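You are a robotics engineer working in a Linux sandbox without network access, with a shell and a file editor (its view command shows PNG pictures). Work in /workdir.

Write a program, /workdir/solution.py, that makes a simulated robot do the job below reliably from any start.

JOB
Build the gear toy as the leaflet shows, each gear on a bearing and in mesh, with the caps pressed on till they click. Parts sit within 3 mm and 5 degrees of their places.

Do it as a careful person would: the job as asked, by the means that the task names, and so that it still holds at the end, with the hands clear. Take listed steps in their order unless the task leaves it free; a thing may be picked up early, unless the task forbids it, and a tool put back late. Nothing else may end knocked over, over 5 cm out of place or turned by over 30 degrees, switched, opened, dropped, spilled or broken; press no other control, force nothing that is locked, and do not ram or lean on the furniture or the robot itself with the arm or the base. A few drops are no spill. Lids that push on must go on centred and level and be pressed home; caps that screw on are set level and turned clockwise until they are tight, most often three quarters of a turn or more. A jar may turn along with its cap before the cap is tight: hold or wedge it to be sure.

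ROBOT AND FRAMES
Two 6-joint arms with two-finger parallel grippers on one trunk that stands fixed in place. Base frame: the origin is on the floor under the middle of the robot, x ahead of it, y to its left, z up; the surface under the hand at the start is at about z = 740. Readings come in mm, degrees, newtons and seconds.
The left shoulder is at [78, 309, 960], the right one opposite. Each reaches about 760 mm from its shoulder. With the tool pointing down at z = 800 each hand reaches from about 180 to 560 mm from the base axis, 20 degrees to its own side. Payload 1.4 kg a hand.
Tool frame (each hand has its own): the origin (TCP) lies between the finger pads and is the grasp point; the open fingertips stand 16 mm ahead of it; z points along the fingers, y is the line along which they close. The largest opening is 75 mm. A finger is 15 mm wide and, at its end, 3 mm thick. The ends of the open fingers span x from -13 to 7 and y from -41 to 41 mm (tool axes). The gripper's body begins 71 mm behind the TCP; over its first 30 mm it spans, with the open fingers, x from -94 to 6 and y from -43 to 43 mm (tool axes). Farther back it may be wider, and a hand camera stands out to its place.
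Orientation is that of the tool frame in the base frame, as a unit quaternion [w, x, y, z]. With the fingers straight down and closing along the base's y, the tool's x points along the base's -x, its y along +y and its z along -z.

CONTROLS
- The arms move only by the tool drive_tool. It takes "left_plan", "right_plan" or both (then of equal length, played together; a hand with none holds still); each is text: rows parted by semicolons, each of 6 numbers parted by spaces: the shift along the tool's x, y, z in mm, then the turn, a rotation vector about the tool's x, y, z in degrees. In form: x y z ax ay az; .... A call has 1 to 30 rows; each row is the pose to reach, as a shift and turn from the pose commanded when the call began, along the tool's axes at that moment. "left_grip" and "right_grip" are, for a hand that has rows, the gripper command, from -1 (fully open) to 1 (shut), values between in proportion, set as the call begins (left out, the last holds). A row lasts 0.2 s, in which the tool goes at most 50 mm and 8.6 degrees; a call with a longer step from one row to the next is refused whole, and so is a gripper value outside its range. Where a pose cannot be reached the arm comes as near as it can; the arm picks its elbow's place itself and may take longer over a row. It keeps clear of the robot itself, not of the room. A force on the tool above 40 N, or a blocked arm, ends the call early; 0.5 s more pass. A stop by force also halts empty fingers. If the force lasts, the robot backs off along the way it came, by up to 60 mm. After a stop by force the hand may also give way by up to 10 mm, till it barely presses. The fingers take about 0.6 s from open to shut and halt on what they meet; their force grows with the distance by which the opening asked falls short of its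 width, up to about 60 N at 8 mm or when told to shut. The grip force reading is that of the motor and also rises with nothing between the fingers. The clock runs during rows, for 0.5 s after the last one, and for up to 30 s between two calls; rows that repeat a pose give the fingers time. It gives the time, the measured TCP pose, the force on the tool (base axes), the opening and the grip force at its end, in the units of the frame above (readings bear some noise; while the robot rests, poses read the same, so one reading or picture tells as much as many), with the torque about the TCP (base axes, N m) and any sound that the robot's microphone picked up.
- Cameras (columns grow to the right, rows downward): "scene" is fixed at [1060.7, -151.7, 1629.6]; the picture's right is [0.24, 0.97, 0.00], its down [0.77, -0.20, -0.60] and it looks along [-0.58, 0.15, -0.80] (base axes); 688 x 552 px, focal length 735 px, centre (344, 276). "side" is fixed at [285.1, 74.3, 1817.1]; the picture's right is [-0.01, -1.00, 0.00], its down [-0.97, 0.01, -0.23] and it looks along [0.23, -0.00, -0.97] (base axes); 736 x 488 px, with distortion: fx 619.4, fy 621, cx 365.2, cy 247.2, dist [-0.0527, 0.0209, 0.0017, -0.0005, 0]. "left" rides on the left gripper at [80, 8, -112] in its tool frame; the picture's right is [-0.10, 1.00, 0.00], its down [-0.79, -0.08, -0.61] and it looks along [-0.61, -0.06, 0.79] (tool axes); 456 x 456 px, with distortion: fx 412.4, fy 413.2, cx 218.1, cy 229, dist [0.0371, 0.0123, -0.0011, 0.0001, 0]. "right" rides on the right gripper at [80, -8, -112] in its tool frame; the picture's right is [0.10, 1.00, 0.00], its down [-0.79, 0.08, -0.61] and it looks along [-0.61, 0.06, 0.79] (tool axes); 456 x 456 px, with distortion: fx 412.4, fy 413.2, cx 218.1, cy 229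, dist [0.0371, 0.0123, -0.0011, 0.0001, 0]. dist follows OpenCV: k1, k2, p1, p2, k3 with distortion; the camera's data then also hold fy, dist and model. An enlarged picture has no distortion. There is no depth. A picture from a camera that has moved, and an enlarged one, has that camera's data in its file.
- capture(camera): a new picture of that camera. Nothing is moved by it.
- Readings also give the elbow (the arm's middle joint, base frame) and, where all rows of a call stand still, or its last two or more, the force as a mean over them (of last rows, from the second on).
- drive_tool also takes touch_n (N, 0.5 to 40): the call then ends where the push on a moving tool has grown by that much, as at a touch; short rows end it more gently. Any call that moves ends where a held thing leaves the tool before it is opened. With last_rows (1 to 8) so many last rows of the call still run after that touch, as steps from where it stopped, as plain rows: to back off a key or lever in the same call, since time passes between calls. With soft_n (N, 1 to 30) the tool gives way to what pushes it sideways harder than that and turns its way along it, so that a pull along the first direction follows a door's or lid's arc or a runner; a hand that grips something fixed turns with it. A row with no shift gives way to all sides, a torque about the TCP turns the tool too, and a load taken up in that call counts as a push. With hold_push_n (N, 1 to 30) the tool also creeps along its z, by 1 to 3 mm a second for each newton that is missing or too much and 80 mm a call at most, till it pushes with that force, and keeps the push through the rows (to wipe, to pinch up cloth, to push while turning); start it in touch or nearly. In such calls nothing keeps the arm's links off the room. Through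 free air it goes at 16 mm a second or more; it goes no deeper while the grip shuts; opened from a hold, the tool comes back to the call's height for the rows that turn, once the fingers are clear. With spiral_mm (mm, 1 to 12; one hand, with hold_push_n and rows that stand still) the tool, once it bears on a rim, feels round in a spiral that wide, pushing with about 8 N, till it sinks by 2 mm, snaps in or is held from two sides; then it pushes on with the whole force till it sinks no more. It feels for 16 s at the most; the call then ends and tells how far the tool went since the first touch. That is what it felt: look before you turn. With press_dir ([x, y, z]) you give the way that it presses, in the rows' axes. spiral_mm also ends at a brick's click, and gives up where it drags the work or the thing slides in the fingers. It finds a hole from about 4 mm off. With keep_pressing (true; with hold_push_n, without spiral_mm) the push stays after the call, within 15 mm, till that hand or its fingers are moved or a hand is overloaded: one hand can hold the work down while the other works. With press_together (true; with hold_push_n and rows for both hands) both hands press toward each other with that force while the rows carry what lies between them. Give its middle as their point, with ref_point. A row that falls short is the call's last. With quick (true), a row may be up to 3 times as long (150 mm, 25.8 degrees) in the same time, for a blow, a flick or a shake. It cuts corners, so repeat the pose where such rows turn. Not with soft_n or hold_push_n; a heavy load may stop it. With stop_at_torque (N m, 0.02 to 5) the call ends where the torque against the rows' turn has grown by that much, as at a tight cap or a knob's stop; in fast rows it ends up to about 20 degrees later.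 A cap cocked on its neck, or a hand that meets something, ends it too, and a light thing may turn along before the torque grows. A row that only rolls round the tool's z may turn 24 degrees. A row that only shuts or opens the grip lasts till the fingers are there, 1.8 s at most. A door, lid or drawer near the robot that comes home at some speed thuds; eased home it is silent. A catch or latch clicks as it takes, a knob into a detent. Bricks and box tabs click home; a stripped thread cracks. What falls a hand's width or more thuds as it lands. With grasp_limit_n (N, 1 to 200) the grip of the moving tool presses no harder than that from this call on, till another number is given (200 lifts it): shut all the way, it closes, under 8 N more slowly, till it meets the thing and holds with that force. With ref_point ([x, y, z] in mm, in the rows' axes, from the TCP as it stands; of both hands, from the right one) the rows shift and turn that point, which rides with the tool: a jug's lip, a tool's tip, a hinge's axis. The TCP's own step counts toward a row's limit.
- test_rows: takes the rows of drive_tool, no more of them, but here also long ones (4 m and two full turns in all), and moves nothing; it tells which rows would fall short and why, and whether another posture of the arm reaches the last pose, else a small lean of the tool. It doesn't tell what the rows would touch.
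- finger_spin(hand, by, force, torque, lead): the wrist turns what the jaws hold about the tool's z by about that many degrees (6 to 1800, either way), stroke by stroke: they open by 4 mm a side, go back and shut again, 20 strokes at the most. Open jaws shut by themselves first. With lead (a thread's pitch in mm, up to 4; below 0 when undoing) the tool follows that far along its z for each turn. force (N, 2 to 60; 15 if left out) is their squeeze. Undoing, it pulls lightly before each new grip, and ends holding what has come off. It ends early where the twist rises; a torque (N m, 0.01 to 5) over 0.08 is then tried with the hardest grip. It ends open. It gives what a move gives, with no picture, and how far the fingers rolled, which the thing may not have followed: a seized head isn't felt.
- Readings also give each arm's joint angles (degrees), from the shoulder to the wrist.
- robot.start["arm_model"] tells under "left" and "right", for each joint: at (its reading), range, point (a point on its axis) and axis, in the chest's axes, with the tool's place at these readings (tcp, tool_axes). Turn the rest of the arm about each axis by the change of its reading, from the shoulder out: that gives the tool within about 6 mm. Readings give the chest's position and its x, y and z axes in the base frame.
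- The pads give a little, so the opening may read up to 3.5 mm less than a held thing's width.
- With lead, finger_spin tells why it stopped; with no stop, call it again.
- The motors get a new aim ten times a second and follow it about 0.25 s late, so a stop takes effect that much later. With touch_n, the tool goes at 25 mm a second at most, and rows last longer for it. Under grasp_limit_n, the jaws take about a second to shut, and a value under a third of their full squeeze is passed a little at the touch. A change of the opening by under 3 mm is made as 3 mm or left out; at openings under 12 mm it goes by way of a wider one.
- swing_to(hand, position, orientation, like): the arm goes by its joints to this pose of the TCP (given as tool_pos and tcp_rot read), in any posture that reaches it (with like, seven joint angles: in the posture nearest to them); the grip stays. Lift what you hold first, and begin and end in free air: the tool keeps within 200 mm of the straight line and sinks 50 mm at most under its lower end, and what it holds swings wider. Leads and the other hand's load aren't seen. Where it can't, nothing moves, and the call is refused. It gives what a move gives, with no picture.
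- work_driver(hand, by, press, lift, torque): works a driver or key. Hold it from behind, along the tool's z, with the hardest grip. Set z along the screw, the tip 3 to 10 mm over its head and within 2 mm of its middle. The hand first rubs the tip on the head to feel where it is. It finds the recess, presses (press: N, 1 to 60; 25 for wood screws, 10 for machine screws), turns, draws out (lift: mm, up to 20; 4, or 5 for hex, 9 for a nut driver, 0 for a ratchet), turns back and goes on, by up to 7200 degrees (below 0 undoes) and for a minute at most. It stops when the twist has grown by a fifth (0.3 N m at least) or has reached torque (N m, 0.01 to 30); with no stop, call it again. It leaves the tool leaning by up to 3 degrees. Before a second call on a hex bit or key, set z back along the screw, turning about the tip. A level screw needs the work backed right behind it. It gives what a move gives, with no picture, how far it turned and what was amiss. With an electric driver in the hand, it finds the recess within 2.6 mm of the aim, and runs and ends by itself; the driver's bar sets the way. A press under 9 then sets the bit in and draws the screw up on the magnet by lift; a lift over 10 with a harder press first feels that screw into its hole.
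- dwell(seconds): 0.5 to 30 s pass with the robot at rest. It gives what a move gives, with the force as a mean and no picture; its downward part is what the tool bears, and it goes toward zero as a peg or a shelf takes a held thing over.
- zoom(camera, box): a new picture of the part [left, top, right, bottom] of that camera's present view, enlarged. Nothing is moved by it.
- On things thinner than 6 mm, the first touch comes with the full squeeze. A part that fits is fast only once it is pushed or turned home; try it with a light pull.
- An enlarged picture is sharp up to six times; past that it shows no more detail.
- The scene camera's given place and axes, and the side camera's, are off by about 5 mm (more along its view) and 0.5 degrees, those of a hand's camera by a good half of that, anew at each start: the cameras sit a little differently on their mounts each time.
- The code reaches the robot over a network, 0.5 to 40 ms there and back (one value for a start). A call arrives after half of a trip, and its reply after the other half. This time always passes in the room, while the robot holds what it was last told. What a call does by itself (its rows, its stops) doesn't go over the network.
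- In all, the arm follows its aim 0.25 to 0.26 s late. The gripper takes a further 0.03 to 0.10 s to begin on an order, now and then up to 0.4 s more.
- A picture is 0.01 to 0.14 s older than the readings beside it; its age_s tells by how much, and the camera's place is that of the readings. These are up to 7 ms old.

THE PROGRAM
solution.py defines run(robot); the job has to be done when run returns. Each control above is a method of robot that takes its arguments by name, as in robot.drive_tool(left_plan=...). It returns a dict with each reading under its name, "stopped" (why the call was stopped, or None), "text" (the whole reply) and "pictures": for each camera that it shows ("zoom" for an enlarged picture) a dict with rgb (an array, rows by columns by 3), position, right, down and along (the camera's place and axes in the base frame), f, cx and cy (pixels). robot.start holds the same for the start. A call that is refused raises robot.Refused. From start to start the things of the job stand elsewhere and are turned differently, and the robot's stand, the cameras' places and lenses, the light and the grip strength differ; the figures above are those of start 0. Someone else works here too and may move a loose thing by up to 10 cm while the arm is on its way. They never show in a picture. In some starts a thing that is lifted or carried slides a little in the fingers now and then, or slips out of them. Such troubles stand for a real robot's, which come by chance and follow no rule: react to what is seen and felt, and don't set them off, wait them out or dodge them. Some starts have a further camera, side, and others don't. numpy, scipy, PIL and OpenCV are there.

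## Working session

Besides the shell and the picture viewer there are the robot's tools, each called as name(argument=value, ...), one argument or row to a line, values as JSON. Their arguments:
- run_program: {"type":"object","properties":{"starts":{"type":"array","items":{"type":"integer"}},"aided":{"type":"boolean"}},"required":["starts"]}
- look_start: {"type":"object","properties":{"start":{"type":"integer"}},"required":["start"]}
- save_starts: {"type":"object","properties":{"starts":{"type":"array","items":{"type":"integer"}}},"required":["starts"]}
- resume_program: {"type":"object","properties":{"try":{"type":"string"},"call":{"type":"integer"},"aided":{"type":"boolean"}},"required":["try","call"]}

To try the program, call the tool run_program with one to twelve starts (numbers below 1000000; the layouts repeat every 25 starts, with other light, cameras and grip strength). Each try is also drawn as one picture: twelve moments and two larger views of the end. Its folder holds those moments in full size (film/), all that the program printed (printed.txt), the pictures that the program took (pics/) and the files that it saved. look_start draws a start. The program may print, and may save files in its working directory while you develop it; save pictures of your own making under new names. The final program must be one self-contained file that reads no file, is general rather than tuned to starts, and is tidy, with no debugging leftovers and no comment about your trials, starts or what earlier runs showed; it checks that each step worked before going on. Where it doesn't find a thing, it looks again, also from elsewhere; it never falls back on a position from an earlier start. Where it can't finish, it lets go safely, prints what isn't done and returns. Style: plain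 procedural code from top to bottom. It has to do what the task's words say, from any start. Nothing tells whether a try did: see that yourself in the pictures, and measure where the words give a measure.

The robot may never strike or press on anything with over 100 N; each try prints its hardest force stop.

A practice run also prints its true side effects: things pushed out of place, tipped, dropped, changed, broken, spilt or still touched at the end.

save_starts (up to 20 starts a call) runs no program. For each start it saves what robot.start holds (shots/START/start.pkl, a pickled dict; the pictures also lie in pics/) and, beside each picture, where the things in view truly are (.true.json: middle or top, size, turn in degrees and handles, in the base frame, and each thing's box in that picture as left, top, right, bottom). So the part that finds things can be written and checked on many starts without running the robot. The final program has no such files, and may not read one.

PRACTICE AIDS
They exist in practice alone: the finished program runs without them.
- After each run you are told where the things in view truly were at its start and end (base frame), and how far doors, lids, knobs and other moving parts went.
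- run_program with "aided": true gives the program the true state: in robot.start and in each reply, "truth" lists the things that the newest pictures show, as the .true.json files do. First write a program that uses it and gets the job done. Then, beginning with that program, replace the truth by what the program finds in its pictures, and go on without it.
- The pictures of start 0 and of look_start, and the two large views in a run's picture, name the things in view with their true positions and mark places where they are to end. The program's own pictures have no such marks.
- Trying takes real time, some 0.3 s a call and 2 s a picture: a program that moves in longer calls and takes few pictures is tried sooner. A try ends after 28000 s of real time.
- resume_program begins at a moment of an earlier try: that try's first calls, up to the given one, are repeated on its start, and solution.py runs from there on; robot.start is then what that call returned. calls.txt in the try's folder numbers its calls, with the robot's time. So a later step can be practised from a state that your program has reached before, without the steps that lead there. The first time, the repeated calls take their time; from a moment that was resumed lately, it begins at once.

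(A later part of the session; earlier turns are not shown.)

```bash
cd /workdir && cat src/h_plan.py src/i_handle.py
```

```text
# ---------------------------------------------------------------- choosing poses that are in reach and clear of things

MARGINS = (2.5, 7.0, 14.0)
TRUNK = ((185.0, 890.0), (135.0, 1040.0))
PAD = np.array([0.0, 0.0, 10.0])
FINGERTIPS = box((-6, 7), (-1, 1), (16,))
YAWS, PITCHES = (a.ravel() for a in np.meshgrid(np.arange(-150.0, 151.0, 7.5), np.arange(-40.0, 66.0, 2.5)))
ORIENTATIONS = facing(YAWS, PITCHES)


def height_maps(cell, without=None, toy=True):
    """The heights of all that stands on the table, once for each of the margins that are added round things."""
    pieces = [apply(cell["mat"], np.c_[corners_of(MAT_SIZE), np.zeros(4)])]
    if toy:
        pieces += [apply(cell["base"], np.c_[PLATE, np.full(len(PLATE), COLLAR_TOP)])] + bulk_points(BASE_SHAPE["solids"], cell["base"])
        pieces += [piece for part in cell["fitted"] if part is not without for piece in bulk_points(part["bulk"], cell["base"] @ part["seat"])]
    pieces += [piece for part in cell["loose"] if part is not without for piece in bulk_points(part["bulk"], part["T"])]
    pegs = [P for P in cell["pegs"] or () if without is None or norm(P[:2] - without["T"][:2, 3]) > 12]
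    pieces += [piece for P in pegs for piece in bulk_points([(0, 0, 6, -12, 5)], pose(P))]
    maps = np.full((len(MARGINS), *GRID_SIZE), cell["table"], np.float32)
    x, y = np.ogrid[:GRID_SIZE[0], :GRID_SIZE[1]]
    behind_mat = (x + GRID_ORIGIN[0] - cell["mat"][0, 3]) * cell["mat"][0, 0] + (y + GRID_ORIGIN[1] - cell["mat"][1, 3]) * cell["mat"][1, 0] - MAT_SIZE[0] / 2
    for heights, margin in zip(maps, MARGINS):
        for piece in sorted(pieces, key=lambda piece: piece[:, 2].max()):
            outline, top = cv2.convexHull(cells(piece, 1)), float(piece[:, 2].max())
            cv2.fillConvexPoly(heights, outline, top)
            cv2.polylines(heights, [outline], True, top, int(2 * margin))
        np.maximum(heights, cell["table"] + 1.7 * (behind_mat - 40 + 2 * margin), out=heights, casting="unsafe")
        for edge, top in TRUNK:
            heights[:int(edge + margin - GRID_ORIGIN[0])] = top
    return maps


def clearance(maps, poses, points, wobble=0.03):
    """For each map and each pose, how far the lowest of the points stays above the map."""
    P = apply(poses, points)
    col, row = np.moveaxis(np.clip(cells(P, 1), 0, np.array(GRID_SIZE[::-1]) - 1), -1, 0)
    return (P[..., 2] - wobble * np.maximum(norm(points - PAD, axis=1) - 25, 0) - maps[:, row, col]).min(-1)


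def rate(arm, maps, poses, width, rise=50.0, spare=0.0):
    """What speaks against each tool pose: little reach to spare, a twisted wrist, things near the hand."""
    margin = np.minimum(reach_margin(arm, poses), reach_margin(arm, shifted(poses, rise * UP)))
    q = inverse(arm, poses)[0]
    cost = np.where(margin > 3 + spare, 25 / np.maximum(margin, 3) + (q[:, 4] / 45) ** 2 + (q[:, 5] / 90) ** 2 + ((q[:, 1:4].sum(1) - 80) / 30) ** 2, np.inf)
    near = np.argsort(cost)[:min(400, np.isfinite(cost).sum())]
    gaps, total = clearance(maps, poses[near], hand_points(width), 0.03 + 0.008 * spare), np.full(len(poses), np.inf)
    total[near] = cost[near] + np.where(gaps[0] < 0.3, np.inf, 4.0 * (gaps[1] < 0) + 1.0 * (gaps[2] < 0))
    return total


def tip_drop(R):
    """How far the fingertips reach below the pads' middle."""
    return -((FINGERTIPS - PAD) @ np.swapaxes(R, -1, -2))[..., 2].min(-1)


def attitude(T):
    """0 for a part that stands upright, 90 for one that lies, 180 for one that is upside down."""
    return 90 * int(np.round(lean(T) / 90))


def grasps(cell, part):
    """Tool poses that take the part, with the opening to come in with and a cost for each."""
    centre, axis = part["T"][:3, 3], part["T"][:3, 2]
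    floor = centre[2] - half_height(part, axis) - peg_under(cell, part, centre, axis)
    if attitude(part["T"]) == 90:
        skew = np.abs(wrap(YAWS - heading(axis), 180))
        for chosen, width, cost in ((skew < 26, part["grip"], (skew / 12) ** 2), (skew > 74, part["height"], 6 + ((90 - skew) / 7) ** 2)):
            R = ORIENTATIONS[chosen]
            yield pose(centre + UP * np.maximum(floor + 2 + tip_drop(R) - centre[2], 0)[:, None] - R @ PAD, R), width, cost[chosen]
    else:
        up = axis * np.sign(axis[2])
        tilt = turn_between(UP, up) if abs(axis[2]) < 0.997 else np.eye(3)
        chosen = PITCHES % 5 == 0
        R = ORIENTATIONS[chosen]
        rise = max(part["height"] / 2 - part["depth"], floor + 2 - centre[2]) + tip_drop(R)
        poses, cost = pose(centre + up * rise[:, None] - tilt @ R @ PAD, tilt @ R), np.zeros(len(R))
        if part["sort"] == "gear":
            spin = YAWS[chosen] - heading(tilt.T @ part["T"][:3, 0])
            cost = np.where(np.abs(wrap(spin, 180)) < 35, np.abs(wrap(spin, 180)) / 35, np.inf) if part["crank"] else (wrap(spin, PINION_PITCH) / 6) ** 2
        yield poses, part["grip"], cost


def in_hand(part, tool, width):
    """The pose in the tool frame that the part takes when the fingers shut on it."""
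    G = inv(tool) @ part["T"]
    axis = unit(G[:3, 2] * ((1, 0, 1) if width == part["grip"] else (0, 1, 0)))
    return pose(G[:3, 3] * (1, 0, 1), turn_between(G[:3, 2], axis) @ G[:3, :3])


def upright_ways(part):
    return (0, 180) if part["sort"] in ("spacer", "bearing") else (0,)


def tip_height(T):
    return T[..., 2, 3] + T[..., 2, :3] @ PAD - tip_drop(T[..., :3, :3])


def lift_off_plate(cell, T):
    """How much higher than T the tool has to stay to keep its fingers off the toy's plate."""
    return np.maximum(cell["base"][2, 3] + COLLAR_TOP + 1.5 - tip_height(T), 0)


def axle_settings(cell, part, G, seat):
    """Tool poses that hold the part, gripped as G says, on its seat; with a cost for each."""
    target = cell["base"] @ seat
    spins = np.arange(22) * WHEEL_PITCH if part["sort"] == "gear" else np.arange(0, 360, 7.5)
    poses = np.concatenate([target @ pose(R=euler("ZY", spins, way)) @ inv(G) for way in upright_ways(part)])
    lift = lift_off_plate(cell, poses)
    return shifted(poses, lift[:, None] * UP), lift / 3 + ((170 - lean(poses)) / 15) ** 2


def free_spots(cell, maps, arm, part):
    """Level places with room round them, in easy reach of the arm and as near to the toy as can be."""
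    P = np.array([(x, y, 0.0) for x in range(320, 521, 20) for y in range(-400, 401, 20)])
    P[:, 2] = floor_at(cell, P)
    ring = np.concatenate([euler("Z", np.arange(0, 360, 20)) @ (r, 0, 0) for r in np.linspace(0, part["radius"] + 30, 5)])
    col, row = np.moveaxis(cells(P[:, None] + ring, 1), -1, 0)
    level = np.abs(maps[1, row, col] - P[:, 2:]).max(1) < 1
    radius = norm((P - arm["foot"])[:, :2], axis=1)
    P = P[level & (radius < 520) & (P[:, 1] * arm["side"] > -60)]
    chosen = []
    for spot in sorted(P, key=lambda spot: abs(spot[1] - cell["base"][1, 3])):
        if all(norm(spot - other) > 55 for other in chosen):
            chosen.append(spot)
    return np.array(chosen).reshape(-1, 3)


def table_settings(cell, maps, arm, part, G, ways):
    """Tool poses that set the part, gripped as G says, down on a free spot in one of the given attitudes."""
    axes = ORIENTATIONS @ G[:3, 2]
    tilt = np.min([np.abs(np.degrees(np.arccos(np.clip(axes[:, 2], -1, 1))) - way) for way in ways], 0)
    chosen = (tilt < 11) & (YAWS % 15 == 0) & ((tilt < 1.3) | (PITCHES % 5 == 0))
    R, axes, tilt = ORIENTATIONS[chosen], axes[chosen], tilt[chosen]
    middle = UP * (half_height(part, axes) + 0.5)[:, None]
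    lift = np.maximum(1.5 - (middle + R @ (PAD - G[:3, 3]))[:, 2] + tip_drop(R), 0)
    spots = free_spots(cell, maps, arm, part)[:, None]
    poses = pose(spots + middle + lift[:, None] * UP - R @ G[:3, 3], R).reshape(-1, 4, 4)
    cost = ((tilt / 4) ** 2 + lift / 2 + np.abs(spots[..., 1] - cell["base"][1, 3]) / 200).ravel()
    if ways == (90,):
        landed = poses @ G
        flips = [pose(landed[:, :3, 3] - R @ PAD + 4 * UP, R) for yaw in (heading(landed[:, :3, 2]) + way for way in upright_ways(part))
                 for R in (facing(yaw, -30), facing(yaw + 180, 47))]
        cost += np.where(np.max([reach_margin(arm, flip) for flip in flips], 0) > 8, 0, np.inf)
    return poses, cost


def best_setting(cell, maps, arm, part, G, width, goal, spare=0.0):
    """The best tool pose for letting the part go, and its cost. The goal is a seat on the toy or attitudes on the table."""
    poses, cost = table_settings(cell, maps, arm, part, G, goal) if isinstance(goal, tuple) else axle_settings(cell, part, G, goal)
    poses, cost = poses[np.isfinite(cost)], cost[np.isfinite(cost)]
    if not len(poses):
        return None, np.inf
    rise = 30.0 if isinstance(goal, tuple) else 65.0 + part["height"] * (part["sort"] == "spacer")
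    cost = cost + rate(arm, maps, poses, width + 8, rise, spare)
    return poses[cost.argmin()], cost.min()


def best_move(cell, maps, part, goal):
    """(cost, arm, grasp, width) of the best way to bring the part to the goal with one grip."""
    best = (np.inf, None, None, None)
    for arm in cell["arms"].values():
        for poses, width, cost in grasps(cell, part):
            poses, cost = poses[np.isfinite(cost)], cost[np.isfinite(cost)]
            cost, tried = cost + rate(arm, maps, poses, opening(part, width)), []
            for k in np.argsort(cost):
                G = in_hand(part, poses[k], width)
                if cost[k] >= best[0]:
                    break
                if all(G[:3, 2] @ axis < 0.9995 for axis in tried):
                    tried.append(G[:3, 2])
                    total = cost[k] + best_setting(cell, maps, arm, part, G, width, goal, 4.0)[1]
                    best = min(best, (total, arm, poses[k], width), key=lambda move: move[0])
    return best


def opening(part, width):
    return width + (20 if attitude(part["T"]) == 90 else 12)


def plan_move(cell, part, seat):
    """The next move for a part: onto its seat if one grip will do, else to a better place or attitude on the table."""
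    maps, now = height_maps(cell, part), attitude(part["T"])
    if now in upright_ways(part):
        goals = [(seat, 0), (upright_ways(part), 4 + 12 * part.get("moves", 0))]
    elif now == 90:
        goals = [(seat, 0), (upright_ways(part), 2), ((90,), 30)]
    else:
        goals = [((90,), 0), ((180,), 30)]
    best = (np.inf,)
    for goal, extra in goals:
        if best[0] > extra:
            cost, *move = best_move(cell, maps, part, goal)
            best = min(best, (cost + extra, *move, goal), key=lambda move: move[0])
    if best[0] == np.inf:
        raise Trouble("the %s is out of reach" % part["name"])
    return best[1:]


def travel(cell, arm, T, width=None):
    """Lifts the hand, crosses over as low as is safe and comes down at T; the fingers take the given opening on the way."""
    maps, points = height_maps(cell)[2:], hand_points(max(arm["width"], width or 0))
    if arm["held"]:
        points = np.concatenate([points, *bulk_points(arm["held"]["bulk"], arm["held"]["G"])])
    ends = np.array([arm["tool"], T])
    for level in np.arange(ends[:, 2, 3].min(), cell["table"] + 290, 12):
        q = inverse(arm, as_read(arm, shifted(ends, np.maximum(level - ends[:, 2, 3:], 0) * UP)))[0]
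        aims = forward(arm, np.linspace(*bent(arm, q, 20), 81))
        if clearance(maps, truly(arm, aims), points).min() > 20:
            break
    steps = offset(aims[1:], aims[:-1])
    rows = np.cumsum(np.maximum(norm(steps[:, :3], axis=1) / 32, norm(steps[:, 3:], axis=1) / 6))
    if norm(offset(aims[0], arm["read"])[:3]) > 4:
        move(arm, truly(arm, aims[0]), 100)
    crossing = aims[1:][np.r_[np.diff(rows // 1) > 0, True]]
    move(arm, truly(arm, crossing), 220, **(grip_option(arm, width) if width else {}))
    if norm(offset(arm["tool"], T)[:3]) > 4:
        move(arm, T, 100, 6.0)


# ---------------------------------------------------------------- taking parts and setting them down

def forget(cell, part):
    cell["loose"] = [other for other in cell["loose"] if other is not part]


def close_up(arm, part, T, margin=14.0):
    return picture(arm, T[:3, 3], np.hypot(part["radius"], part["height"] / 2) + margin)


def held_pose(arm):
    return arm["tool"] @ arm["held"]["G"]


def held_blockers(arm):
    return [(dict(solids=arm["held"]["bulk"]), held_pose(arm), 1.5)] if arm["held"] else []


def see_held(arm):
    """Looks how the held part sits between the fingers, where it may have slid or tilted. Returns the picture."""
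    part = arm["held"]
    view = close_up(arm, part, held_pose(arm))
    local = dict(view, T=arm["mount"], blockers=[(hand_shape(view["width"]), np.eye(4), 0.5)])
    G, shape, sigma = part["G"], part["shape"], (2.5, 1.5, 2.5, 3, 4, 3)
    spun = G @ pose(R=euler("Z", np.arange(-8, 9, 4) if part["sort"] == "gear" else np.zeros(1)))
    fits = [refine([local], shape, G, G, sigma, widths=(7, 5, 3, 2.5, 2)), search(local, shape, spun, 8, sigma)]
    if max(fit[1] for fit in fits) < 0.55:
        tilted = [nudged(T, (0, 0, 0, 0, tilt, 0)) for T in spun for tilt in range(-45, 46, 10)]
        fits.append(search(local, shape, tilted, 12, sigma, tries=6))
    G, score, _ = max(fits, key=lambda fit: fit[1])
    if part["sort"] == "gear":
        G, score, _ = turn_gear(local, part, G, sigma, ())
    if score < 0.33 or arm["width"] < part["width"] - 4:
        raise Trouble("the %s is not seen in the hand" % part["name"])
    part["G"] = G
    return view


def shut_on(arm, part, T, width):
    """Closes the fingers on the part at T, gently first so that it centres itself. False if they hold something else."""
    G = in_hand(dict(part, T=T), arm["tool"], width)
    set_fingers(arm, 0, grasp_limit_n=22)
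    if not width - 5 < arm["width"] < width + 2.5:
        return False
    set_fingers(arm, 0, grasp_limit_n=200)
    arm["held"], part["G"], part["width"] = part, G, arm["width"]
    return True


def let_go(arm, width, rise):
    set_fingers(arm, width)
    arm["held"] = None
    move(arm, shifted(arm["tool"], rise * UP), 70)


def pick(cell, arm, part, grasp, width):
    """Takes the part. False if it turns out to lie elsewhere or otherwise, so that the plan has to be made anew."""
    planned, P = part["T"], part["T"][:3, 3]
    take_over(cell, arm)
    over = P[2] + half_height(part, planned[:3, 2]) - tip_height(grasp)
    travel(cell, arm, shifted(grasp, (over + 14) * UP), opening(part, width))
    merit, T = fit_loose(cell, close_up(arm, part, planned, 22), part, P, blockers_near(cell, P))
    if merit < LIKELY:
        forget(cell, part)
        survey(cell, P)
        return False
    part["T"] = settled(cell, part, T)
    alike = (T[:3, :3] * planned[:3, :3]).sum(0)
    turned = (abs(alike[2]) if len(upright_ways(part)) > 1 else alike[2]) < 0.99 or (part.get("crank") and alike[0] < 0.97)
    if turned or norm((T[:3, 3] - P)[:2]) > 9:
        return False
    grasp = shifted(grasp, T[:3, 3] - P)
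    move(arm, shifted(grasp, (over + 5) * UP), 40, 3.0)
    move(arm, grasp, 40, 1.6)
    forget(cell, part)
    if not shut_on(arm, part, T, width):
        let_go(arm, opening(part, width), 45)
        survey(cell, P)
        return False
    move(arm, shifted(arm["tool"], 25 * UP), 50)
    see_held(arm)
    return True


def set_down(cell, arm, ways):
    """Sets the held part down on a free spot, if possible in one of the given attitudes, and looks how it came to rest."""
    part, maps = arm["held"], height_maps(cell)
    T, cost = best_setting(cell, maps, arm, part, part["G"], part["width"], ways)
    if cost == np.inf and part["sort"] != "gear":
        T, cost = best_setting(cell, maps, arm, part, part["G"], part["width"], (0, 90, 180))
    if cost == np.inf:
        raise Trouble("there is no place for the %s" % part["name"])
    travel(cell, arm, shifted(T, 15 * UP))
    move(arm, T, 30, 2.5)
    T = held_pose(arm)
    let_go(arm, part["width"] + 14, 30)
    found = identify(cell, close_up(arm, part, T, 25), T[:3, 3], [part["name"]])
    if found["merit"] > LIKELY:
        cell["loose"].append(dict(found, moves=part.get("moves", 0) + 1))
    else:
        survey(cell, T[:3, 3])
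```

```bash
cd /workdir && cat src/j_thread.py src/k_base.py src/l_job.py
```

```text
# ---------------------------------------------------------------- putting parts on the axles

PUSH_LIMIT = 33.0
STIFFNESS, FLEX = 2.1, 0.16


def seat_of(cell, name, axle):
    """Where a part belongs, in the frame of the base. A gear is turned so that it meshes with the one before."""
    kind, spin = KINDS[name], 0.0
    bottom = COLLAR_TOP + {"spacer": 0, "bearing": STEP * axle, "gear": STEP * axle + 2, "cap": STEP * axle + 28.5}[kind["sort"]]
    if kind["sort"] == "gear" and axle:
        before = next(part for part in cell["fitted"] if part["name"] == COLOURS[axle - 1] + " gear")
        line = heading(AXLES[axle] - AXLES[axle - 1])
        spin = line + 180 + WHEEL_PITCH / 2 - wrap(heading(before["seat"][:3, 0]) - line, PINION_PITCH) * WHEEL_PITCH / PINION_PITCH
    return pose((*AXLES[axle, :2], bottom + kind["height"] / 2), euler("Z", spin))


def see_toy(cell, views, reach, others=()):
    """Fits the base, with all that is on it, in the pictures."""
    shape, sigma = toy_shape(cell["fitted"]), (4, 4, 3, 1, 1, 2)
    T = search(views[0], shape, [cell["base"]], reach, sigma, others, 2)[0]
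    T, score, _ = refine(views, shape, T, T, sigma, others, (7, 5, 3, 2.5, 2))
    if score < 0.4:
        raise Trouble("the base is not where it was")
    cell["base"] = T


def holding_at(cell, arm, seat, rise):
    """The tool pose, turned as little as can be, that holds the part so many mm above its seat."""
    part, target = arm["held"], cell["base"] @ shifted(seat, rise * UP)
    R = held_pose(arm)[:3, :3]
    R = turn_between(R[:, 2], target[:3, 2] * np.sign(R[2, 2])) @ R
    if part["sort"] == "gear":
        R = R @ euler("Z", wrap(heading(R.T @ target[:3, 0]), WHEEL_PITCH))
    return pose(target[:3, 3], R) @ inv(part["G"])


def sight(cell, arm, seat, reach=6):
    """Looks at the held part and the toy together. Returns where the part's lower end is, from its seat's."""
    see_toy(cell, [picture(arm), see_held(arm)], reach, held_blockers(arm))
    T = inv(cell["base"]) @ held_pose(arm)
    if 12 < lean(T) < 168:
        raise Trouble("the %s has tilted in the hand" % arm["held"]["name"])
    return T[:3, 3] - seat[:3, 3] + (UP - T[:3, 2] * np.sign(T[2, 2])) * arm["held"]["height"] / 2


def start_on_axle(cell, arm, axle, seat):
    """Lines the held part up with the axle and lowers it till the tip is in its bore. Returns its height above the seat."""
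    part = arm["held"]
    to_tip = AXLES[axle, 2] - (seat[2, 3] - part["height"] / 2) - 5 * (part["sort"] == "gear")
    for _ in range(10):
        move(arm, holding_at(cell, arm, seat, to_tip + 9), 50, 3.0)
        move(arm, holding_at(cell, arm, seat, to_tip + 3), 40, 2.0)
        if norm(sight(cell, arm, seat)[:2]) < 1.3:
            arm["idle_force"], base = arm["force"], cell["base"]
            drive(arm, [aim_for(arm, holding_at(cell, arm, seat, to_tip - 7))], 20)
            miss = sight(cell, arm, seat)
            cell["base"] = base
            if norm(miss[:2]) < 2.5 and miss[2] < to_tip - (1.5 if part["sort"] == "bearing" else 4):
                return miss[2]
    raise Trouble("the %s does not go onto its axle" % part["name"])


def press(cell, arm, seat, rise):
    """Pushes the held part down its axle in steps, giving way sideways, and takes the load off again.

    Spacers and gears slide, and a gear is twisted where teeth meet. A bearing takes a firm push, a cap one that makes it
    click. Returns how far above the seat the part is felt to be."""
    sort, twists = arm["held"]["sort"], [-5, 10, -10, 5]

    def height():
        return arm["tool"][2, 3] + FLEX * max(arm["force"][2] - arm["idle_force"][2], 0)

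    seated = height() - rise
    for _ in range(30):
        push, rise = arm["force"] - arm["idle_force"], height() - seated
        home = arm["clicked"] if sort == "cap" else rise < 2 and push[2] > 26 if sort == "bearing" else rise < 0.5 or (rise < 3 and push[2] > 5)
        if home or norm(arm["force"]) > PUSH_LIMIT:
            break
        if sort == "gear" and push[2] > 6 and twists:
            pivot = pose(held_pose(arm)[:3, 3])
            drive(arm, [pivot @ pose(R=euler("Z", twists.pop())) @ inv(pivot) @ arm["aim"]], 20)
            continue
        step = min({"cap": 4, "bearing": 9}.get(sort, min(rise + 1.5, 8)), (PUSH_LIMIT + 4 - norm(arm["force"])) / STIFFNESS)
        if drive(arm, [shifted(arm["aim"], 0.4 * (push[2] > 10) * push * (1, 1, 0) - step * UP)], 25)["stopped"]:
            break
    rise = height() - seated
    if arm["force"][2] - arm["idle_force"][2] > 4:
        drive(arm, [shifted(as_read(arm, holding_at(cell, arm, seat, rise - 1)), arm["trim"])], 30)
    return rise


def find_on_axle(cell, arm, part, seat, rise):
    """Looks for the part on its axle, between the seat and where it was let go. Returns its pose in the base's frame."""
    for _ in range(3):
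        middle = cell["base"] @ shifted(seat, max(rise, 0) / 2 * UP)
        views = [picture(arm), close_up(arm, part, middle, 14 + max(rise, 0) / 2)]
        try:
            see_toy(cell, views, 10, [(dict(solids=part["bulk"]), middle, 1.5 + max(rise, 0) / 2)])
        except Trouble:
            find_toy(cell, arm)
            continue
        others, sigma = toy_blockers(cell, 0.0), (0.4, 0.4, 3, 1, 1, 5)
        spins = np.arange(4) * WHEEL_PITCH / 4 if part["sort"] == "gear" else [0]
        guesses = [cell["base"] @ seat @ pose((0, 0, z), euler("Z", spin)) for z in np.arange(0, max(rise, 0) + 8, 2.5) for spin in spins]
        T, score, _ = max((refine(views[1:], part["shape"], T, T, sigma, others) for T in guesses), key=lambda fit: fit[1])
        if part["sort"] == "gear":
            T, score, _ = turn_gear(views[1], part, T, sigma, others)
        found, eye = (apply(inv(cell["base"]), P) - seat[:3, 3] for P in (T[:3, 3], views[1]["T"][:3, 3]))
        found -= eye * (found[:2] @ eye[:2]) / (eye[:2] @ eye[:2])
        if score > 0.35 and likeness(views[1], part, T, others) > 0.4 and norm(found[:2]) < 2:
            return pose(seat[:3, 3] + found[2] * UP, euler("Z", heading((inv(cell["base"]) @ T)[:3, 0])))
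        move(arm, shifted(arm["tool"], 15 * UP), 70)
    raise Trouble("the %s is not on its axle" % part["name"])


def thread(cell, arm, axle, seat):
    """Brings the held part over the axle, puts it on its seat and sees that it sits; if not, takes it again and presses on."""
    part = arm["held"]
    T, cost = best_setting(cell, height_maps(cell), arm, part, part["G"], part["width"], seat)
    if cost == np.inf:
        return set_down(cell, arm, upright_ways(part))
    over_toy = cell["base"][2, 3] + AXLES[-1, 2] + 20 - (T @ part["G"])[2, 3] + part["height"] / 2
    travel(cell, arm, shifted(T, over_toy * UP))
    sight(cell, arm, seat, 14)
    arm["clicked"] = False
    rise = start_on_axle(cell, arm, axle, seat)
    for retries in (3, 2, 1, 0):
        rise = press(cell, arm, seat, rise)
        grasp = inv(cell["base"]) @ holding_at(cell, arm, seat, 0)
        let_go(arm, part["width"] + 9, 24)
        found = find_on_axle(cell, arm, part, seat, rise)
        rise = found[2, 3] - seat[2, 3]
        home = rise < 1.6 and (arm["clicked"] or part["sort"] != "cap")
        if home or not retries:
            break
        grasp = cell["base"] @ grasp
        grasp = shifted(grasp, (rise + lift_off_plate(cell, grasp)) * UP)
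        try:
            travel_down(arm, grasp)
        except Trouble:
            break
        arm["idle_force"] = arm["force"]
        if not shut_on(arm, part, cell["base"] @ found, part["grip"]):
            let_go(arm, part["width"] + 9, 24)
            break
    cell["fitted"].append(dict(part, seat=pose(seat[:3, 3], found[:3, :3]), home=home))


def travel_down(arm, T):
    move(arm, shifted(T, 20 * UP), 60, 3.0)
    move(arm, T, 40, 2.0)


# ---------------------------------------------------------------- finding the base again and drawing it nearer

def find_toy(cell, arm):
    """Looks from above for the base, which may have been shifted or turned."""
    start, shape = cell["base"], toy_shape(cell["fitted"])
    guesses = start @ pose(R=euler("Z", np.arange(-40, 41, 5)))
    for back, aside in ((130, 40), (190, 90), (80, 120), (150, -20)):
        poses = pose((max(start[0, 3] - back, 260), start[1, 3] + arm["side"] * aside, cell["table"] + 240), facing(0, np.arange(5, 50, 5)))
        travel(cell, arm, poses[np.argmax(reach_margin(arm, poses) > 6)])
        view = picture(arm)
        fits = [fit_base_from_afar(view, near, reach, shape, held_blockers(arm)) for near, reach in (([start], 12), (guesses, 120))]
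        T, score, _ = max(fits, key=lambda fit: fit[1])
        if score > 0.45 and lean(T) < 10:
            cell["base"] = pose(np.r_[T[:2, 3], cell["table"] + MAT_THICKNESS], euler("Z", heading(T[:3, 0])))
            return
    raise Trouble("the base is not to be seen")


def base_place(cell):
    """The handiest pose well inside the mat to which the base can slide without touching anything."""
    start = cell["base"]
    places = np.array([(x, y, start[2, 3]) for x in range(440, 601, 10) for y in range(-120, 121, 10)])
    far = np.max([norm((places - arm["foot"])[:, :2], axis=1) for arm in cell["arms"].values()], 0)
    rim = np.concatenate([np.linspace(p, q, 20) for p, q in zip(PLATE, np.roll(PLATE, 1, 0))])
    rim = np.c_[rim, np.full(len(rim), 1.0)]
    maps = height_maps(cell, toy=False)[2:]
    for P in places[np.argsort(far + 0.5 * places[:, 0])]:
        way = pose(np.linspace(start[:3, 3], P, 12)[2:], start[:3, :3])
        if clearance(maps, way, rim).min() > -5 and floor_at(cell, apply(way[-1], rim + 14 * np.sign(rim))).min() > cell["table"]:
            return way[-1]
    return start


def slide_base(cell, shift):
    """Takes the base by two neighbouring axles, so that it cannot swing, and slides it along the mat."""
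    maps, loose, best = height_maps(cell), height_maps(cell, toy=False), (np.inf,)
    tips, span = apply(cell["base"], AXLES), norm((AXLES[1] - AXLES[0])[:2]) + 8
    for first, extra in enumerate((4, 0, 0, 4)):
        R = np.concatenate([facing(heading(tips[first + 1] - tips[first]) + way, np.arange(0, 60, 2.5)) for way in (-90, 90)])
        for arm in cell["arms"].values():
            for depth in (40, 30, 20):
                poses = pose(tips[first:first + 2].mean(0) - depth * UP - R @ PAD, R)
                cost = rate(arm, maps, poses, span + 18) + rate(arm, loose, shifted(poses, shift), span + 18) + extra - depth / 10
                best = min(best, (cost.min(), arm, poses[cost.argmin()], depth), key=lambda move: move[0])
    if best[0] == np.inf:
        return
    _, arm, grasp, depth = best
    take_over(cell, arm)
    grasp = inv(cell["base"]) @ grasp
    travel(cell, arm, shifted(cell["base"] @ grasp, (depth + 40) * UP), span + 18)
    see_toy(cell, [picture(arm)], 15)
    move(arm, shifted(cell["base"] @ grasp, (depth + 20) * UP), 50, 2.0)
    move(arm, cell["base"] @ grasp, 50, 2.0)
    set_fingers(arm, 0, grasp_limit_n=40)
    start = arm["read"]
    for _ in range(2 if abs(arm["width"] - span) < 5 else 0):
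        drive(arm, [shifted(arm["aim"], shift - (arm["read"] - start)[:3, 3] * (1, 1, 0))], 40)
    cell["base"] = shifted(cell["base"], (arm["read"] - start)[:3, 3] * (1, 1, 0))
    drive(arm, [arm["read"]], 40)
    let_go(arm, span + 18, depth + 40)
    find_toy(cell, arm)


def draw_base(cell):
    """Slides the base to where both arms work on it with ease."""
    for _ in range(3):
        shift = (base_place(cell) - cell["base"])[:3, 3]
        if norm(shift) > 25:
            slide_base(cell, shift)
# ---------------------------------------------------------------- the job

STEPS = ([(colour + " spacer", axle) for axle, colour in enumerate(COLOURS) if axle] + [("bearing", axle) for axle in range(5)]
         + [(colour + " gear", axle) for axle, colour in enumerate(COLOURS)] + [("cap", axle) for axle in range(5)])


def recover(cell):
    """After a mishap: lifts the hand, finds the base, sets down what is still held and looks for what was lost."""
    arm = max(cell["arms"].values(), key=lambda arm: norm((arm["tool"] - parking(cell, arm))[:3, 3]))
    rest(arm)
    arm["trim"], P = np.zeros(3), arm["tool"][:3, 3]
    if arm["held"] and arm["width"] < arm["held"]["width"] - 4:
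        arm["held"] = None
    if not arm["held"]:
        set_fingers(arm, max(arm["width"], 20))
    drive(arm, [shifted(arm["read"], np.clip(cell["table"] + 200 - P[2], 0, 50) * UP)], 60)
    find_toy(cell, arm)
    if arm["held"]:
        set_down(cell, arm, upright_ways(arm["held"]))
    survey(cell, P)


def persist(cell, step, tries):
    """Repeats a step till it reports success, putting things right after each mishap."""
    trouble = None
    for _ in range(tries):
        try:
            if trouble:
                recover(cell)
            trouble = None
            if step():
                return
        except Trouble as mishap:
            trouble = mishap
            print("Trying again:", trouble)
    raise trouble or Trouble("the tries are used up")


def advance(cell, name, axle):
    """Makes the next move with a part of this name. True once it is on its axle."""
    if name not in [part["name"] for part in cell["loose"]]:
        survey(cell)
    parts = [part for part in cell["loose"] if part["name"] == name]
    if not parts:
        raise Trouble("no %s is to be found" % name)
    part = min(parts, key=lambda part: (attitude(part["T"]), norm(part["T"][:3, 3] - cell["base"][:3, 3])))
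    seat, count = seat_of(cell, name, axle), len(cell["fitted"])
    arm, grasp, width, goal = plan_move(cell, part, seat)
    if pick(cell, arm, part, grasp, width):
        if goal is seat:
            thread(cell, arm, axle, seat)
        else:
            set_down(cell, arm, goal)
    return len(cell["fitted"]) > count


def clear_hands(cell):
    for arm in cell["arms"].values():
        if arm["held"]:
            set_down(cell, arm, upright_ways(arm["held"]))
        travel(cell, arm, parking(cell, arm), 75.0)
    return True


def run(robot):
    cell = dict(arms={hand: set_up_arm(robot, hand) for hand in HANDS}, table=740.0, loose=[], fitted=[], pegs=None)
    try:
        calibrate(cell)
        find_ground(cell)
        persist(cell, lambda: survey(cell) or True, 3)
        cell["pegs"] = [part["T"][:3, 3] for part in cell["loose"] if part["sort"] == "bearing"]
        persist(cell, lambda: draw_base(cell) or True, 4)
        for name, axle in STEPS:
            persist(cell, lambda: advance(cell, name, axle), 14)
    except Trouble as trouble:
        print("Stopped:", trouble)
    try:
        if "mat" in cell:
            persist(cell, lambda: clear_hands(cell), 3)
    except Trouble as trouble:
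        print("The hands are not clear:", trouble)
    done = [part["home"] for part in cell["fitted"]] + [False] * len(STEPS)
    undone = ["%s on axle %d" % (name, axle + 1) for (name, axle), home in zip(STEPS, done) if not home]
    print("Not done: " + ", ".join(undone) if undone else "The gear toy is built.")
```

```bash
cd /workdir && cat devlib.py full.py lg.sh t_sag.py t_sag2.py; ls runs
```

```text
# development helpers, exec'd after the sources
import builtins,os,pickle,time,sys,traceback,copy
np.set_printoptions(precision=1,suppress=True,linewidth=190)
def draw(view,shape,T,others=(),im=None,col=(255,0,255),k=1.0):
    if im is None: im=cv2.resize(view['rgb'],None,fx=k,fy=k,interpolation=cv2.INTER_CUBIC)
    e=visible_edges(view,shape,T,others)
    for u in project(view,apply(T,e[:,:3])): cv2.circle(im,tuple(np.round((u+.5)*k-.5).astype(int).tolist()),1 if k>1.3 else 0,col,-1)
    return im
def slim(view): return {k:v for k,v in view.items() if k not in('fields','coarse','blockers')}
def fat(view): return dict(view,fields={},blockers=[(hand_shape(view['width']),view['tool'],0.5)])
LOG=[None];CALLS=[0];SIMT=[0.];T0=time.time();NPIC=[0];LAST=[None]
def log(*a):
    if LOG[0] is None: LOG[0]=open('log.txt','w')
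    builtins.print(f'[{CALLS[0]} {SIMT[0]:.0f}s p{NPIC[0]}]',*[round(float(x),2) if isinstance(x,(float,np.floating)) else x for x in a],file=LOG[0],flush=True)
class Spy:
    def __init__(s,r): s.r=r;s.start=r.start;s.Refused=r.Refused
    def __getattr__(s,n):
        f=getattr(s.r,n)
        def g(**k):
            CALLS[0]+=1;r=f(**k);SIMT[0]=r.get('t',SIMT[0]);NPIC[0]+=n=='zoom'
            if r.get('stopped'): log('STOPPED',r['stopped'])
            extra=[l for l in r['text'].split('\n') if any(w in l.lower() for w in ('sound','heard','click','thud','short','slip'))]
            if extra: log('TEXT',extra)
            LAST[0]=r
            return r
        return g
def bare(cell):
    c=dict(cell);c['arms']={h:{k:v for k,v in a.items() if k!='robot'} for h,a in cell['arms'].items()};return c
def checkpoint(cell,name):
    pickle.dump((bare(cell),CALLS[0]),open(f'cp_{name}.pkl','wb'));log('CHECKPOINT',name,f'real {time.time()-T0:.0f}')
def restore(robot,path):
    cell,CALLS[0]=pickle.load(open(path,'rb'))
    for a in cell['arms'].values(): a['robot']=robot;a['trim']=a['trim'][:3]*0
    for l in ('loose','fitted'):
        for p in cell[l]: p.update(KINDS[p['name']])
    return cell
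def wrap_fn(name,after):
    f=globals()[name]
    def g(*a,**k):
        t=time.process_time();r=f(*a,**k);after(r,time.process_time()-t,*a,**k);return r
    globals()[name]=g
def tool_txt(T): return f'{T[:3,3]} yaw {heading(np.cross(T[:3,1],UP)):.0f} pitch {np.degrees(np.arctan2(T[:3,2]@unit(np.cross(T[:3,1],UP)),-T[2,2])):.0f}'
def part_txt(p): return f"{p['name']} {p['T'][:3,3]} lean {lean(p['T']):.0f} m {p['merit']:.2f}"
def hooks():
    os.makedirs('v',exist_ok=True)
    def keep(r,t,arm,*a):
        r['n']=NPIC[0];pickle.dump(dict(slim(r),hand=arm['hand'],mount=arm['mount'],rgb=cv2.imencode('.jpg',r['rgb'],[1,97])[1]),open(f'v/{NPIC[0]}.pkl','wb'))
    wrap_fn('picture',keep)
    wrap_fn('identify',lambda r,t,cell,view,P,names:log(' identify',P,names,'->',part_txt(r),f'cpu {t:.1f}'))
    wrap_fn('survey',lambda r,t,cell,*a:log('SURVEY missing',missing(cell),*['\n    '+part_txt(p) for p in cell['loose']]))
    wrap_fn('plan_move',lambda r,t,cell,part,seat:log('PLAN',part_txt(part),r[0]['hand'],tool_txt(r[1]),'goal',r[3] if isinstance(r[3],tuple) else 'seat',f'cpu {t:.1f}'))
    wrap_fn('pick',lambda r,t,cell,arm,part,*a:log(' picked',r,part_txt(part),'w',arm['width'],'G',part.get('G',np.eye(4))[:3,3]))
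    def rec(kind,cell,arm,part,T,seat): RECS.append(dict(kind=kind,n=(NPIC[0]-1,NPIC[0]),base=cell['base'],T=T,name=part['name'],seat=seat,fitted=[(p['name'],p['seat']) for p in cell['fitted']]));pickle.dump(RECS,open('recs.pkl','wb'))
    SC={}
    wrap_fn('refine',lambda r,t,views,shape,*a,**k:SC.__setitem__('toy' if 'hulls' in shape else 'part',max(r[1],0 if 'hulls' in shape else SC.get('part',0))))
    def sc(): s='sc %.2f %.2f'%(SC.get('toy',0),SC.get('part',0));SC.clear();return s
    def sighted(r,t,cell,arm,seat,*a):
        log('  sight',r,'tilt %.0f'%min(lean(inv(cell['base'])@held_pose(arm)),180-lean(inv(cell['base'])@held_pose(arm))),'F',arm['force'],'G',arm['held']['G'][:3,3],sc());rec('sight',cell,arm,arm['held'],held_pose(arm),seat)
    wrap_fn('sight',sighted)
    wrap_fn('fit_loose',lambda r,t,cell,view,kind,*a:'T' in kind and log('  look',r[0],'from plan',r[1][:3,3]-kind['T'][:3,3],'lean %.0f'%lean(r[1]),sc()[:0]))
    def recfit(r,t,cell,view,kind,P,others):
        FITS.append(dict(n=view['n'],name=kind['name'],look='T' in kind,P=P,merit=r[0],T=r[1],cell=small(cell)));pickle.dump(FITS[-1],open('fits.pkl','ab'))
    wrap_fn('fit_loose',recfit)
    pm=plan_move
    def planning(cell,part,seat):
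        try: return pm(cell,part,seat)
        except Trouble: checkpoint(cell,'reach');raise
    globals()['plan_move']=planning
    wrap_fn('base_place',lambda r,t,cell:os.path.exists('cp_0.pkl') or checkpoint(cell,'0'))
    def seated(r,t,cell,arm,part,seat,rise):
        log(' SEAT',part['name'],'rise',r[2,3]-seat[2,3],'felt',rise,'spin %.1f'%wrap(heading(r[:3,0])-heading(seat[:3,0]),WHEEL_PITCH),sc(),'base',cell['base'][:3,3],'%.0f'%heading(cell['base'][:3,0]));rec('seat',cell,arm,part,cell['base']@r,seat)
    wrap_fn('find_on_axle',seated)
    f=press
    def pressing(cell,arm,seat,rise):
        TRACE[:]=[arm];r=f(cell,arm,seat,rise);log('  press',rise,'->',r,'Fz',*TRACE[1:],'end',arm['force']);TRACE[:]=[];return r
    globals()['press']=pressing
    wrap_fn('drive',lambda r,t,arm,*a,**k:TRACE and TRACE.append(int(arm['force'][2])))
    wrap_fn('find_toy',lambda r,t,cell,arm:log('TOY',cell['base'][:3,3],heading(cell['base'][:3,0]),sc()))
    wrap_fn('base_place',lambda r,t,cell:log('BASE',cell['base'][:3,3],heading(cell['base'][:3,0]),'goal',r[:3,3],'mat',cell['mat'][:3,3]))
    wrap_fn('calibrate',lambda r,t,cell:log('CAL',*[a['error'] for a in cell['arms'].values()],cell['table']))
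    wrap_fn('thread',lambda r,t,cell,*a:checkpoint(cell,str(len(cell['fitted']))))
    g=Trouble.__init__
    def made(s,*a): g(s,*a);log('TROUBLE',*a,'at',' > '.join(f.name for f in traceback.extract_stack()[:-1] if f.name not in('g','<lambda>','persist','run','<module>','pressing','planning','_run_module_as_main','_run_code'))[-70:])
    Trouble.__init__=made
RECS=[];TRACE=[];FITS=[]
def small(cell):
    return dict({k:cell[k] for k in('base','mat','table','pegs')},**{l:[{k:p[k] for k in('name','T','seat','merit') if k in p} for p in cell[l]] for l in('loose','fitted')})
def load_fits(run):
    f=open(f'/workdir/runs/{run}/fits.pkl','rb');out=[]
    try:
        while 1: out.append(pickle.load(f))
    except EOFError: pass
    for r in out:
        for l in('loose','fitted'):
            for p in r['cell'][l]: p.update(KINDS[p['name']])
    return out
def load_view(run,n):
    v=pickle.load(open(f'/workdir/runs/{run}/v/{n}.pkl','rb'));v['rgb']=cv2.imdecode(v['rgb'],1);return fat(v)

def trace():
    e=sys.exc_info();return 'EXC '+repr(e[1])+' at '+' > '.join(f'{f.name}:{f.lineno}' for f in traceback.extract_tb(e[2]) if f.name!='g')
real_run=run
def run(robot):
    robot=Spy(robot);hooks();said=[]
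    globals()['print']=lambda *a:(said.append(' '.join(map(str,a))),log('PRINT',*a))
    try: real_run(robot)
    except Exception: log(trace());said.append(trace())
    log('END real %.0f'%(time.time()-T0));del globals()['print'];print(len(said)-1,said[-1][:200])
#!/bin/sh
# lg.sh RUN [pattern-to-drop]
grep -v '^    [a-z]* *[a-z]* \[' /workdir/runs/$1/log.txt | grep -Ev "${2:-held True}" | sed 's/ cpu [0-9.]*//; s/  */ /g; s/\[ /[/g' | cut -c1-${3:-150}
import re,sys,json,glob
from solution import *
from multiprocessing import Pool
def truth(s):
    d=json.load(open(sorted(glob.glob(f'/workdir/shots/{s}/pics/*scene*.true.json'))[0]));return d if isinstance(d,list) else d.get('things',d)
def job(run):
    cp='runs/%s/cp_1.pkl'%run;tr=truth(int(run.split('start')[1])%25);C=np.array([t['centre'] for t in tr]);
    cell=restore(None,cp);cell['fitted']=[];cell['loose']=[];cell['pegs']=None
    txt=open(f'runs/{run}/log.txt').read();m=re.search(r'p(\d+)\] BASE \[(.*?)\] (\S+)',txt);B=pose(np.array(m[2].split(),float),euler('Z',float(m[3])));off=B[:3,3]-C[0]+(0,0,49)
    S=[];R=[]
    for n in range(1,int(m[1])):
        v=load_view(run,n)
        if v['f']>430: continue
        arm=cell['arms'][v['hand']];v=place_view(arm,v)
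        if len(visible_edges(v,BASE_SHAPE,B))<150: continue
        T,s,info=fit_base_from_afar(v,[B],30)
        if s>.45: S.append((n,v['hand'],v['read'],inv(v['T'])@T,info))
    cell['base']=pose((0,0,0))
    for l in txt.split('\n'):
        if 'BASE' in l: break
        m=re.match(r"\[\d+ \d+s p(\d+)\]\s+identify \[(.*?)\] (\[.*?\]) -> (.*) \[(.*?)\] lean (\d+) m (\S+)",l)
        if m and float(m[7])>.5:
            v=load_view(run,int(m[1]));T=fit_loose(cell,v,KINDS[m[4]],np.array(m[2].split(),float),[])[1];P=T[:3,3]-off;k=norm((C-P)[:,:2],axis=1).argmin()
            if norm((C[k]-P)[:2])<25 and 'blue gear'!=m[4]: R.append((v['hand'],v['read'],unit(apply(inv(v['T']),T[:3,3])),C[k]+(0,0,.5*('bear' in m[4]))))
    return run,bare(cell)['arms'],B,C[0]-(0,0,49),S,R
with Pool(2) as P: pickle.dump(P.map(job,sys.argv[1:]),open('sag.pkl','wb'))
from solution import *
D=pickle.load(open('sag.pkl','rb'))
def tool(arm,read,x):
    q=inverse(arm,read)[0];b=np.radians(np.cumsum(q[1:4]));c=np.cos(b)
    sag=np.array([0,x[12]*(c[0]+.55*c[1]-1),x[13]*(c[1]-.9),x[14]*c[2],0,0])
    return shifted(forward(arm,q+x[:6]+sag),x[6:9])@pose(R=turn(x[9:12]))@arm['finger_mount']
for label,sg,nmax,rays in (('now',1e-3,16,0),('all views',1e-3,99,0),('sag',1.5,16,0),('sag all',1.5,99,0),('sag+truth',1.5,99,1),('truth',1e-3,99,1)):
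  print(label);E=[]
  for run,arms,B,C0,S,R in D:
    def un(x): return pose(B[:3,3]+x[:3],euler('Z',heading(B[:3,0])+x[3])),dict(zip(arms,x[4:].reshape(2,15)))
    def ray_err(x):
        b,X=un(x);o=[]
        for h,read,d,C in R:
            T=tool(arms[h],read,X[h]);C=C+b[:3,3]-C0;P=on_level(dict(T=T),apply(T,d*100),C[2]);u=unit((P-T[:3,3])*(1,1,0));o.append(((P-C)@u,np.cross(u,P-C)[2]))
        return np.array(o)
    def f(x):
        b,X=un(x)
        r=[np.linalg.cholesky(inv(inv(info)+np.diag([1,1,1,.25,.25,.25])**2)).T@offset(tool(arms[h],read,X[h])@seen,b) for n,h,read,seen,info in S if n<=nmax]
        return np.r_[np.concatenate(r),x[4:]/np.tile([1,1.5,2,4,4,4,15,15,15,.3,.3,.3,sg,sg,sg],2),(b[2,3]-749)/6,ray_err(x).ravel()/2 if rays else []]
    s=least_squares(f,np.zeros(34),loss='soft_l1');e=ray_err(s.x);E.append(e)
    if sg>1: print('  ',run,'cost %.0f'%s.cost,[v[9:] for v in un(s.x)[1].values()],e.mean(0),e.std(0))
  E=np.concatenate(E);print('   mean',E.mean(0),'std',E.std(0),'max',np.abs(E).max(0))
002_start0
003_start0
004_start0
004_start25
004_start50
005_start0
006_start0
007_start0
007_start25
009_start4
010_start4
010_start9
011_start4
012_start0
013_start0
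014_start0
015_start0
016_start0
017_start0
018_start0
019_start0
020_start0
020_start10
020_start6
021_start0
022_start0
023_start0
024_start0
025_start0
026_start2
027_start2
028_start0
028_start1
028_start4
028_start5
028_start8
028_start9
029_start4
030_start4
031_start4
032_start4
```

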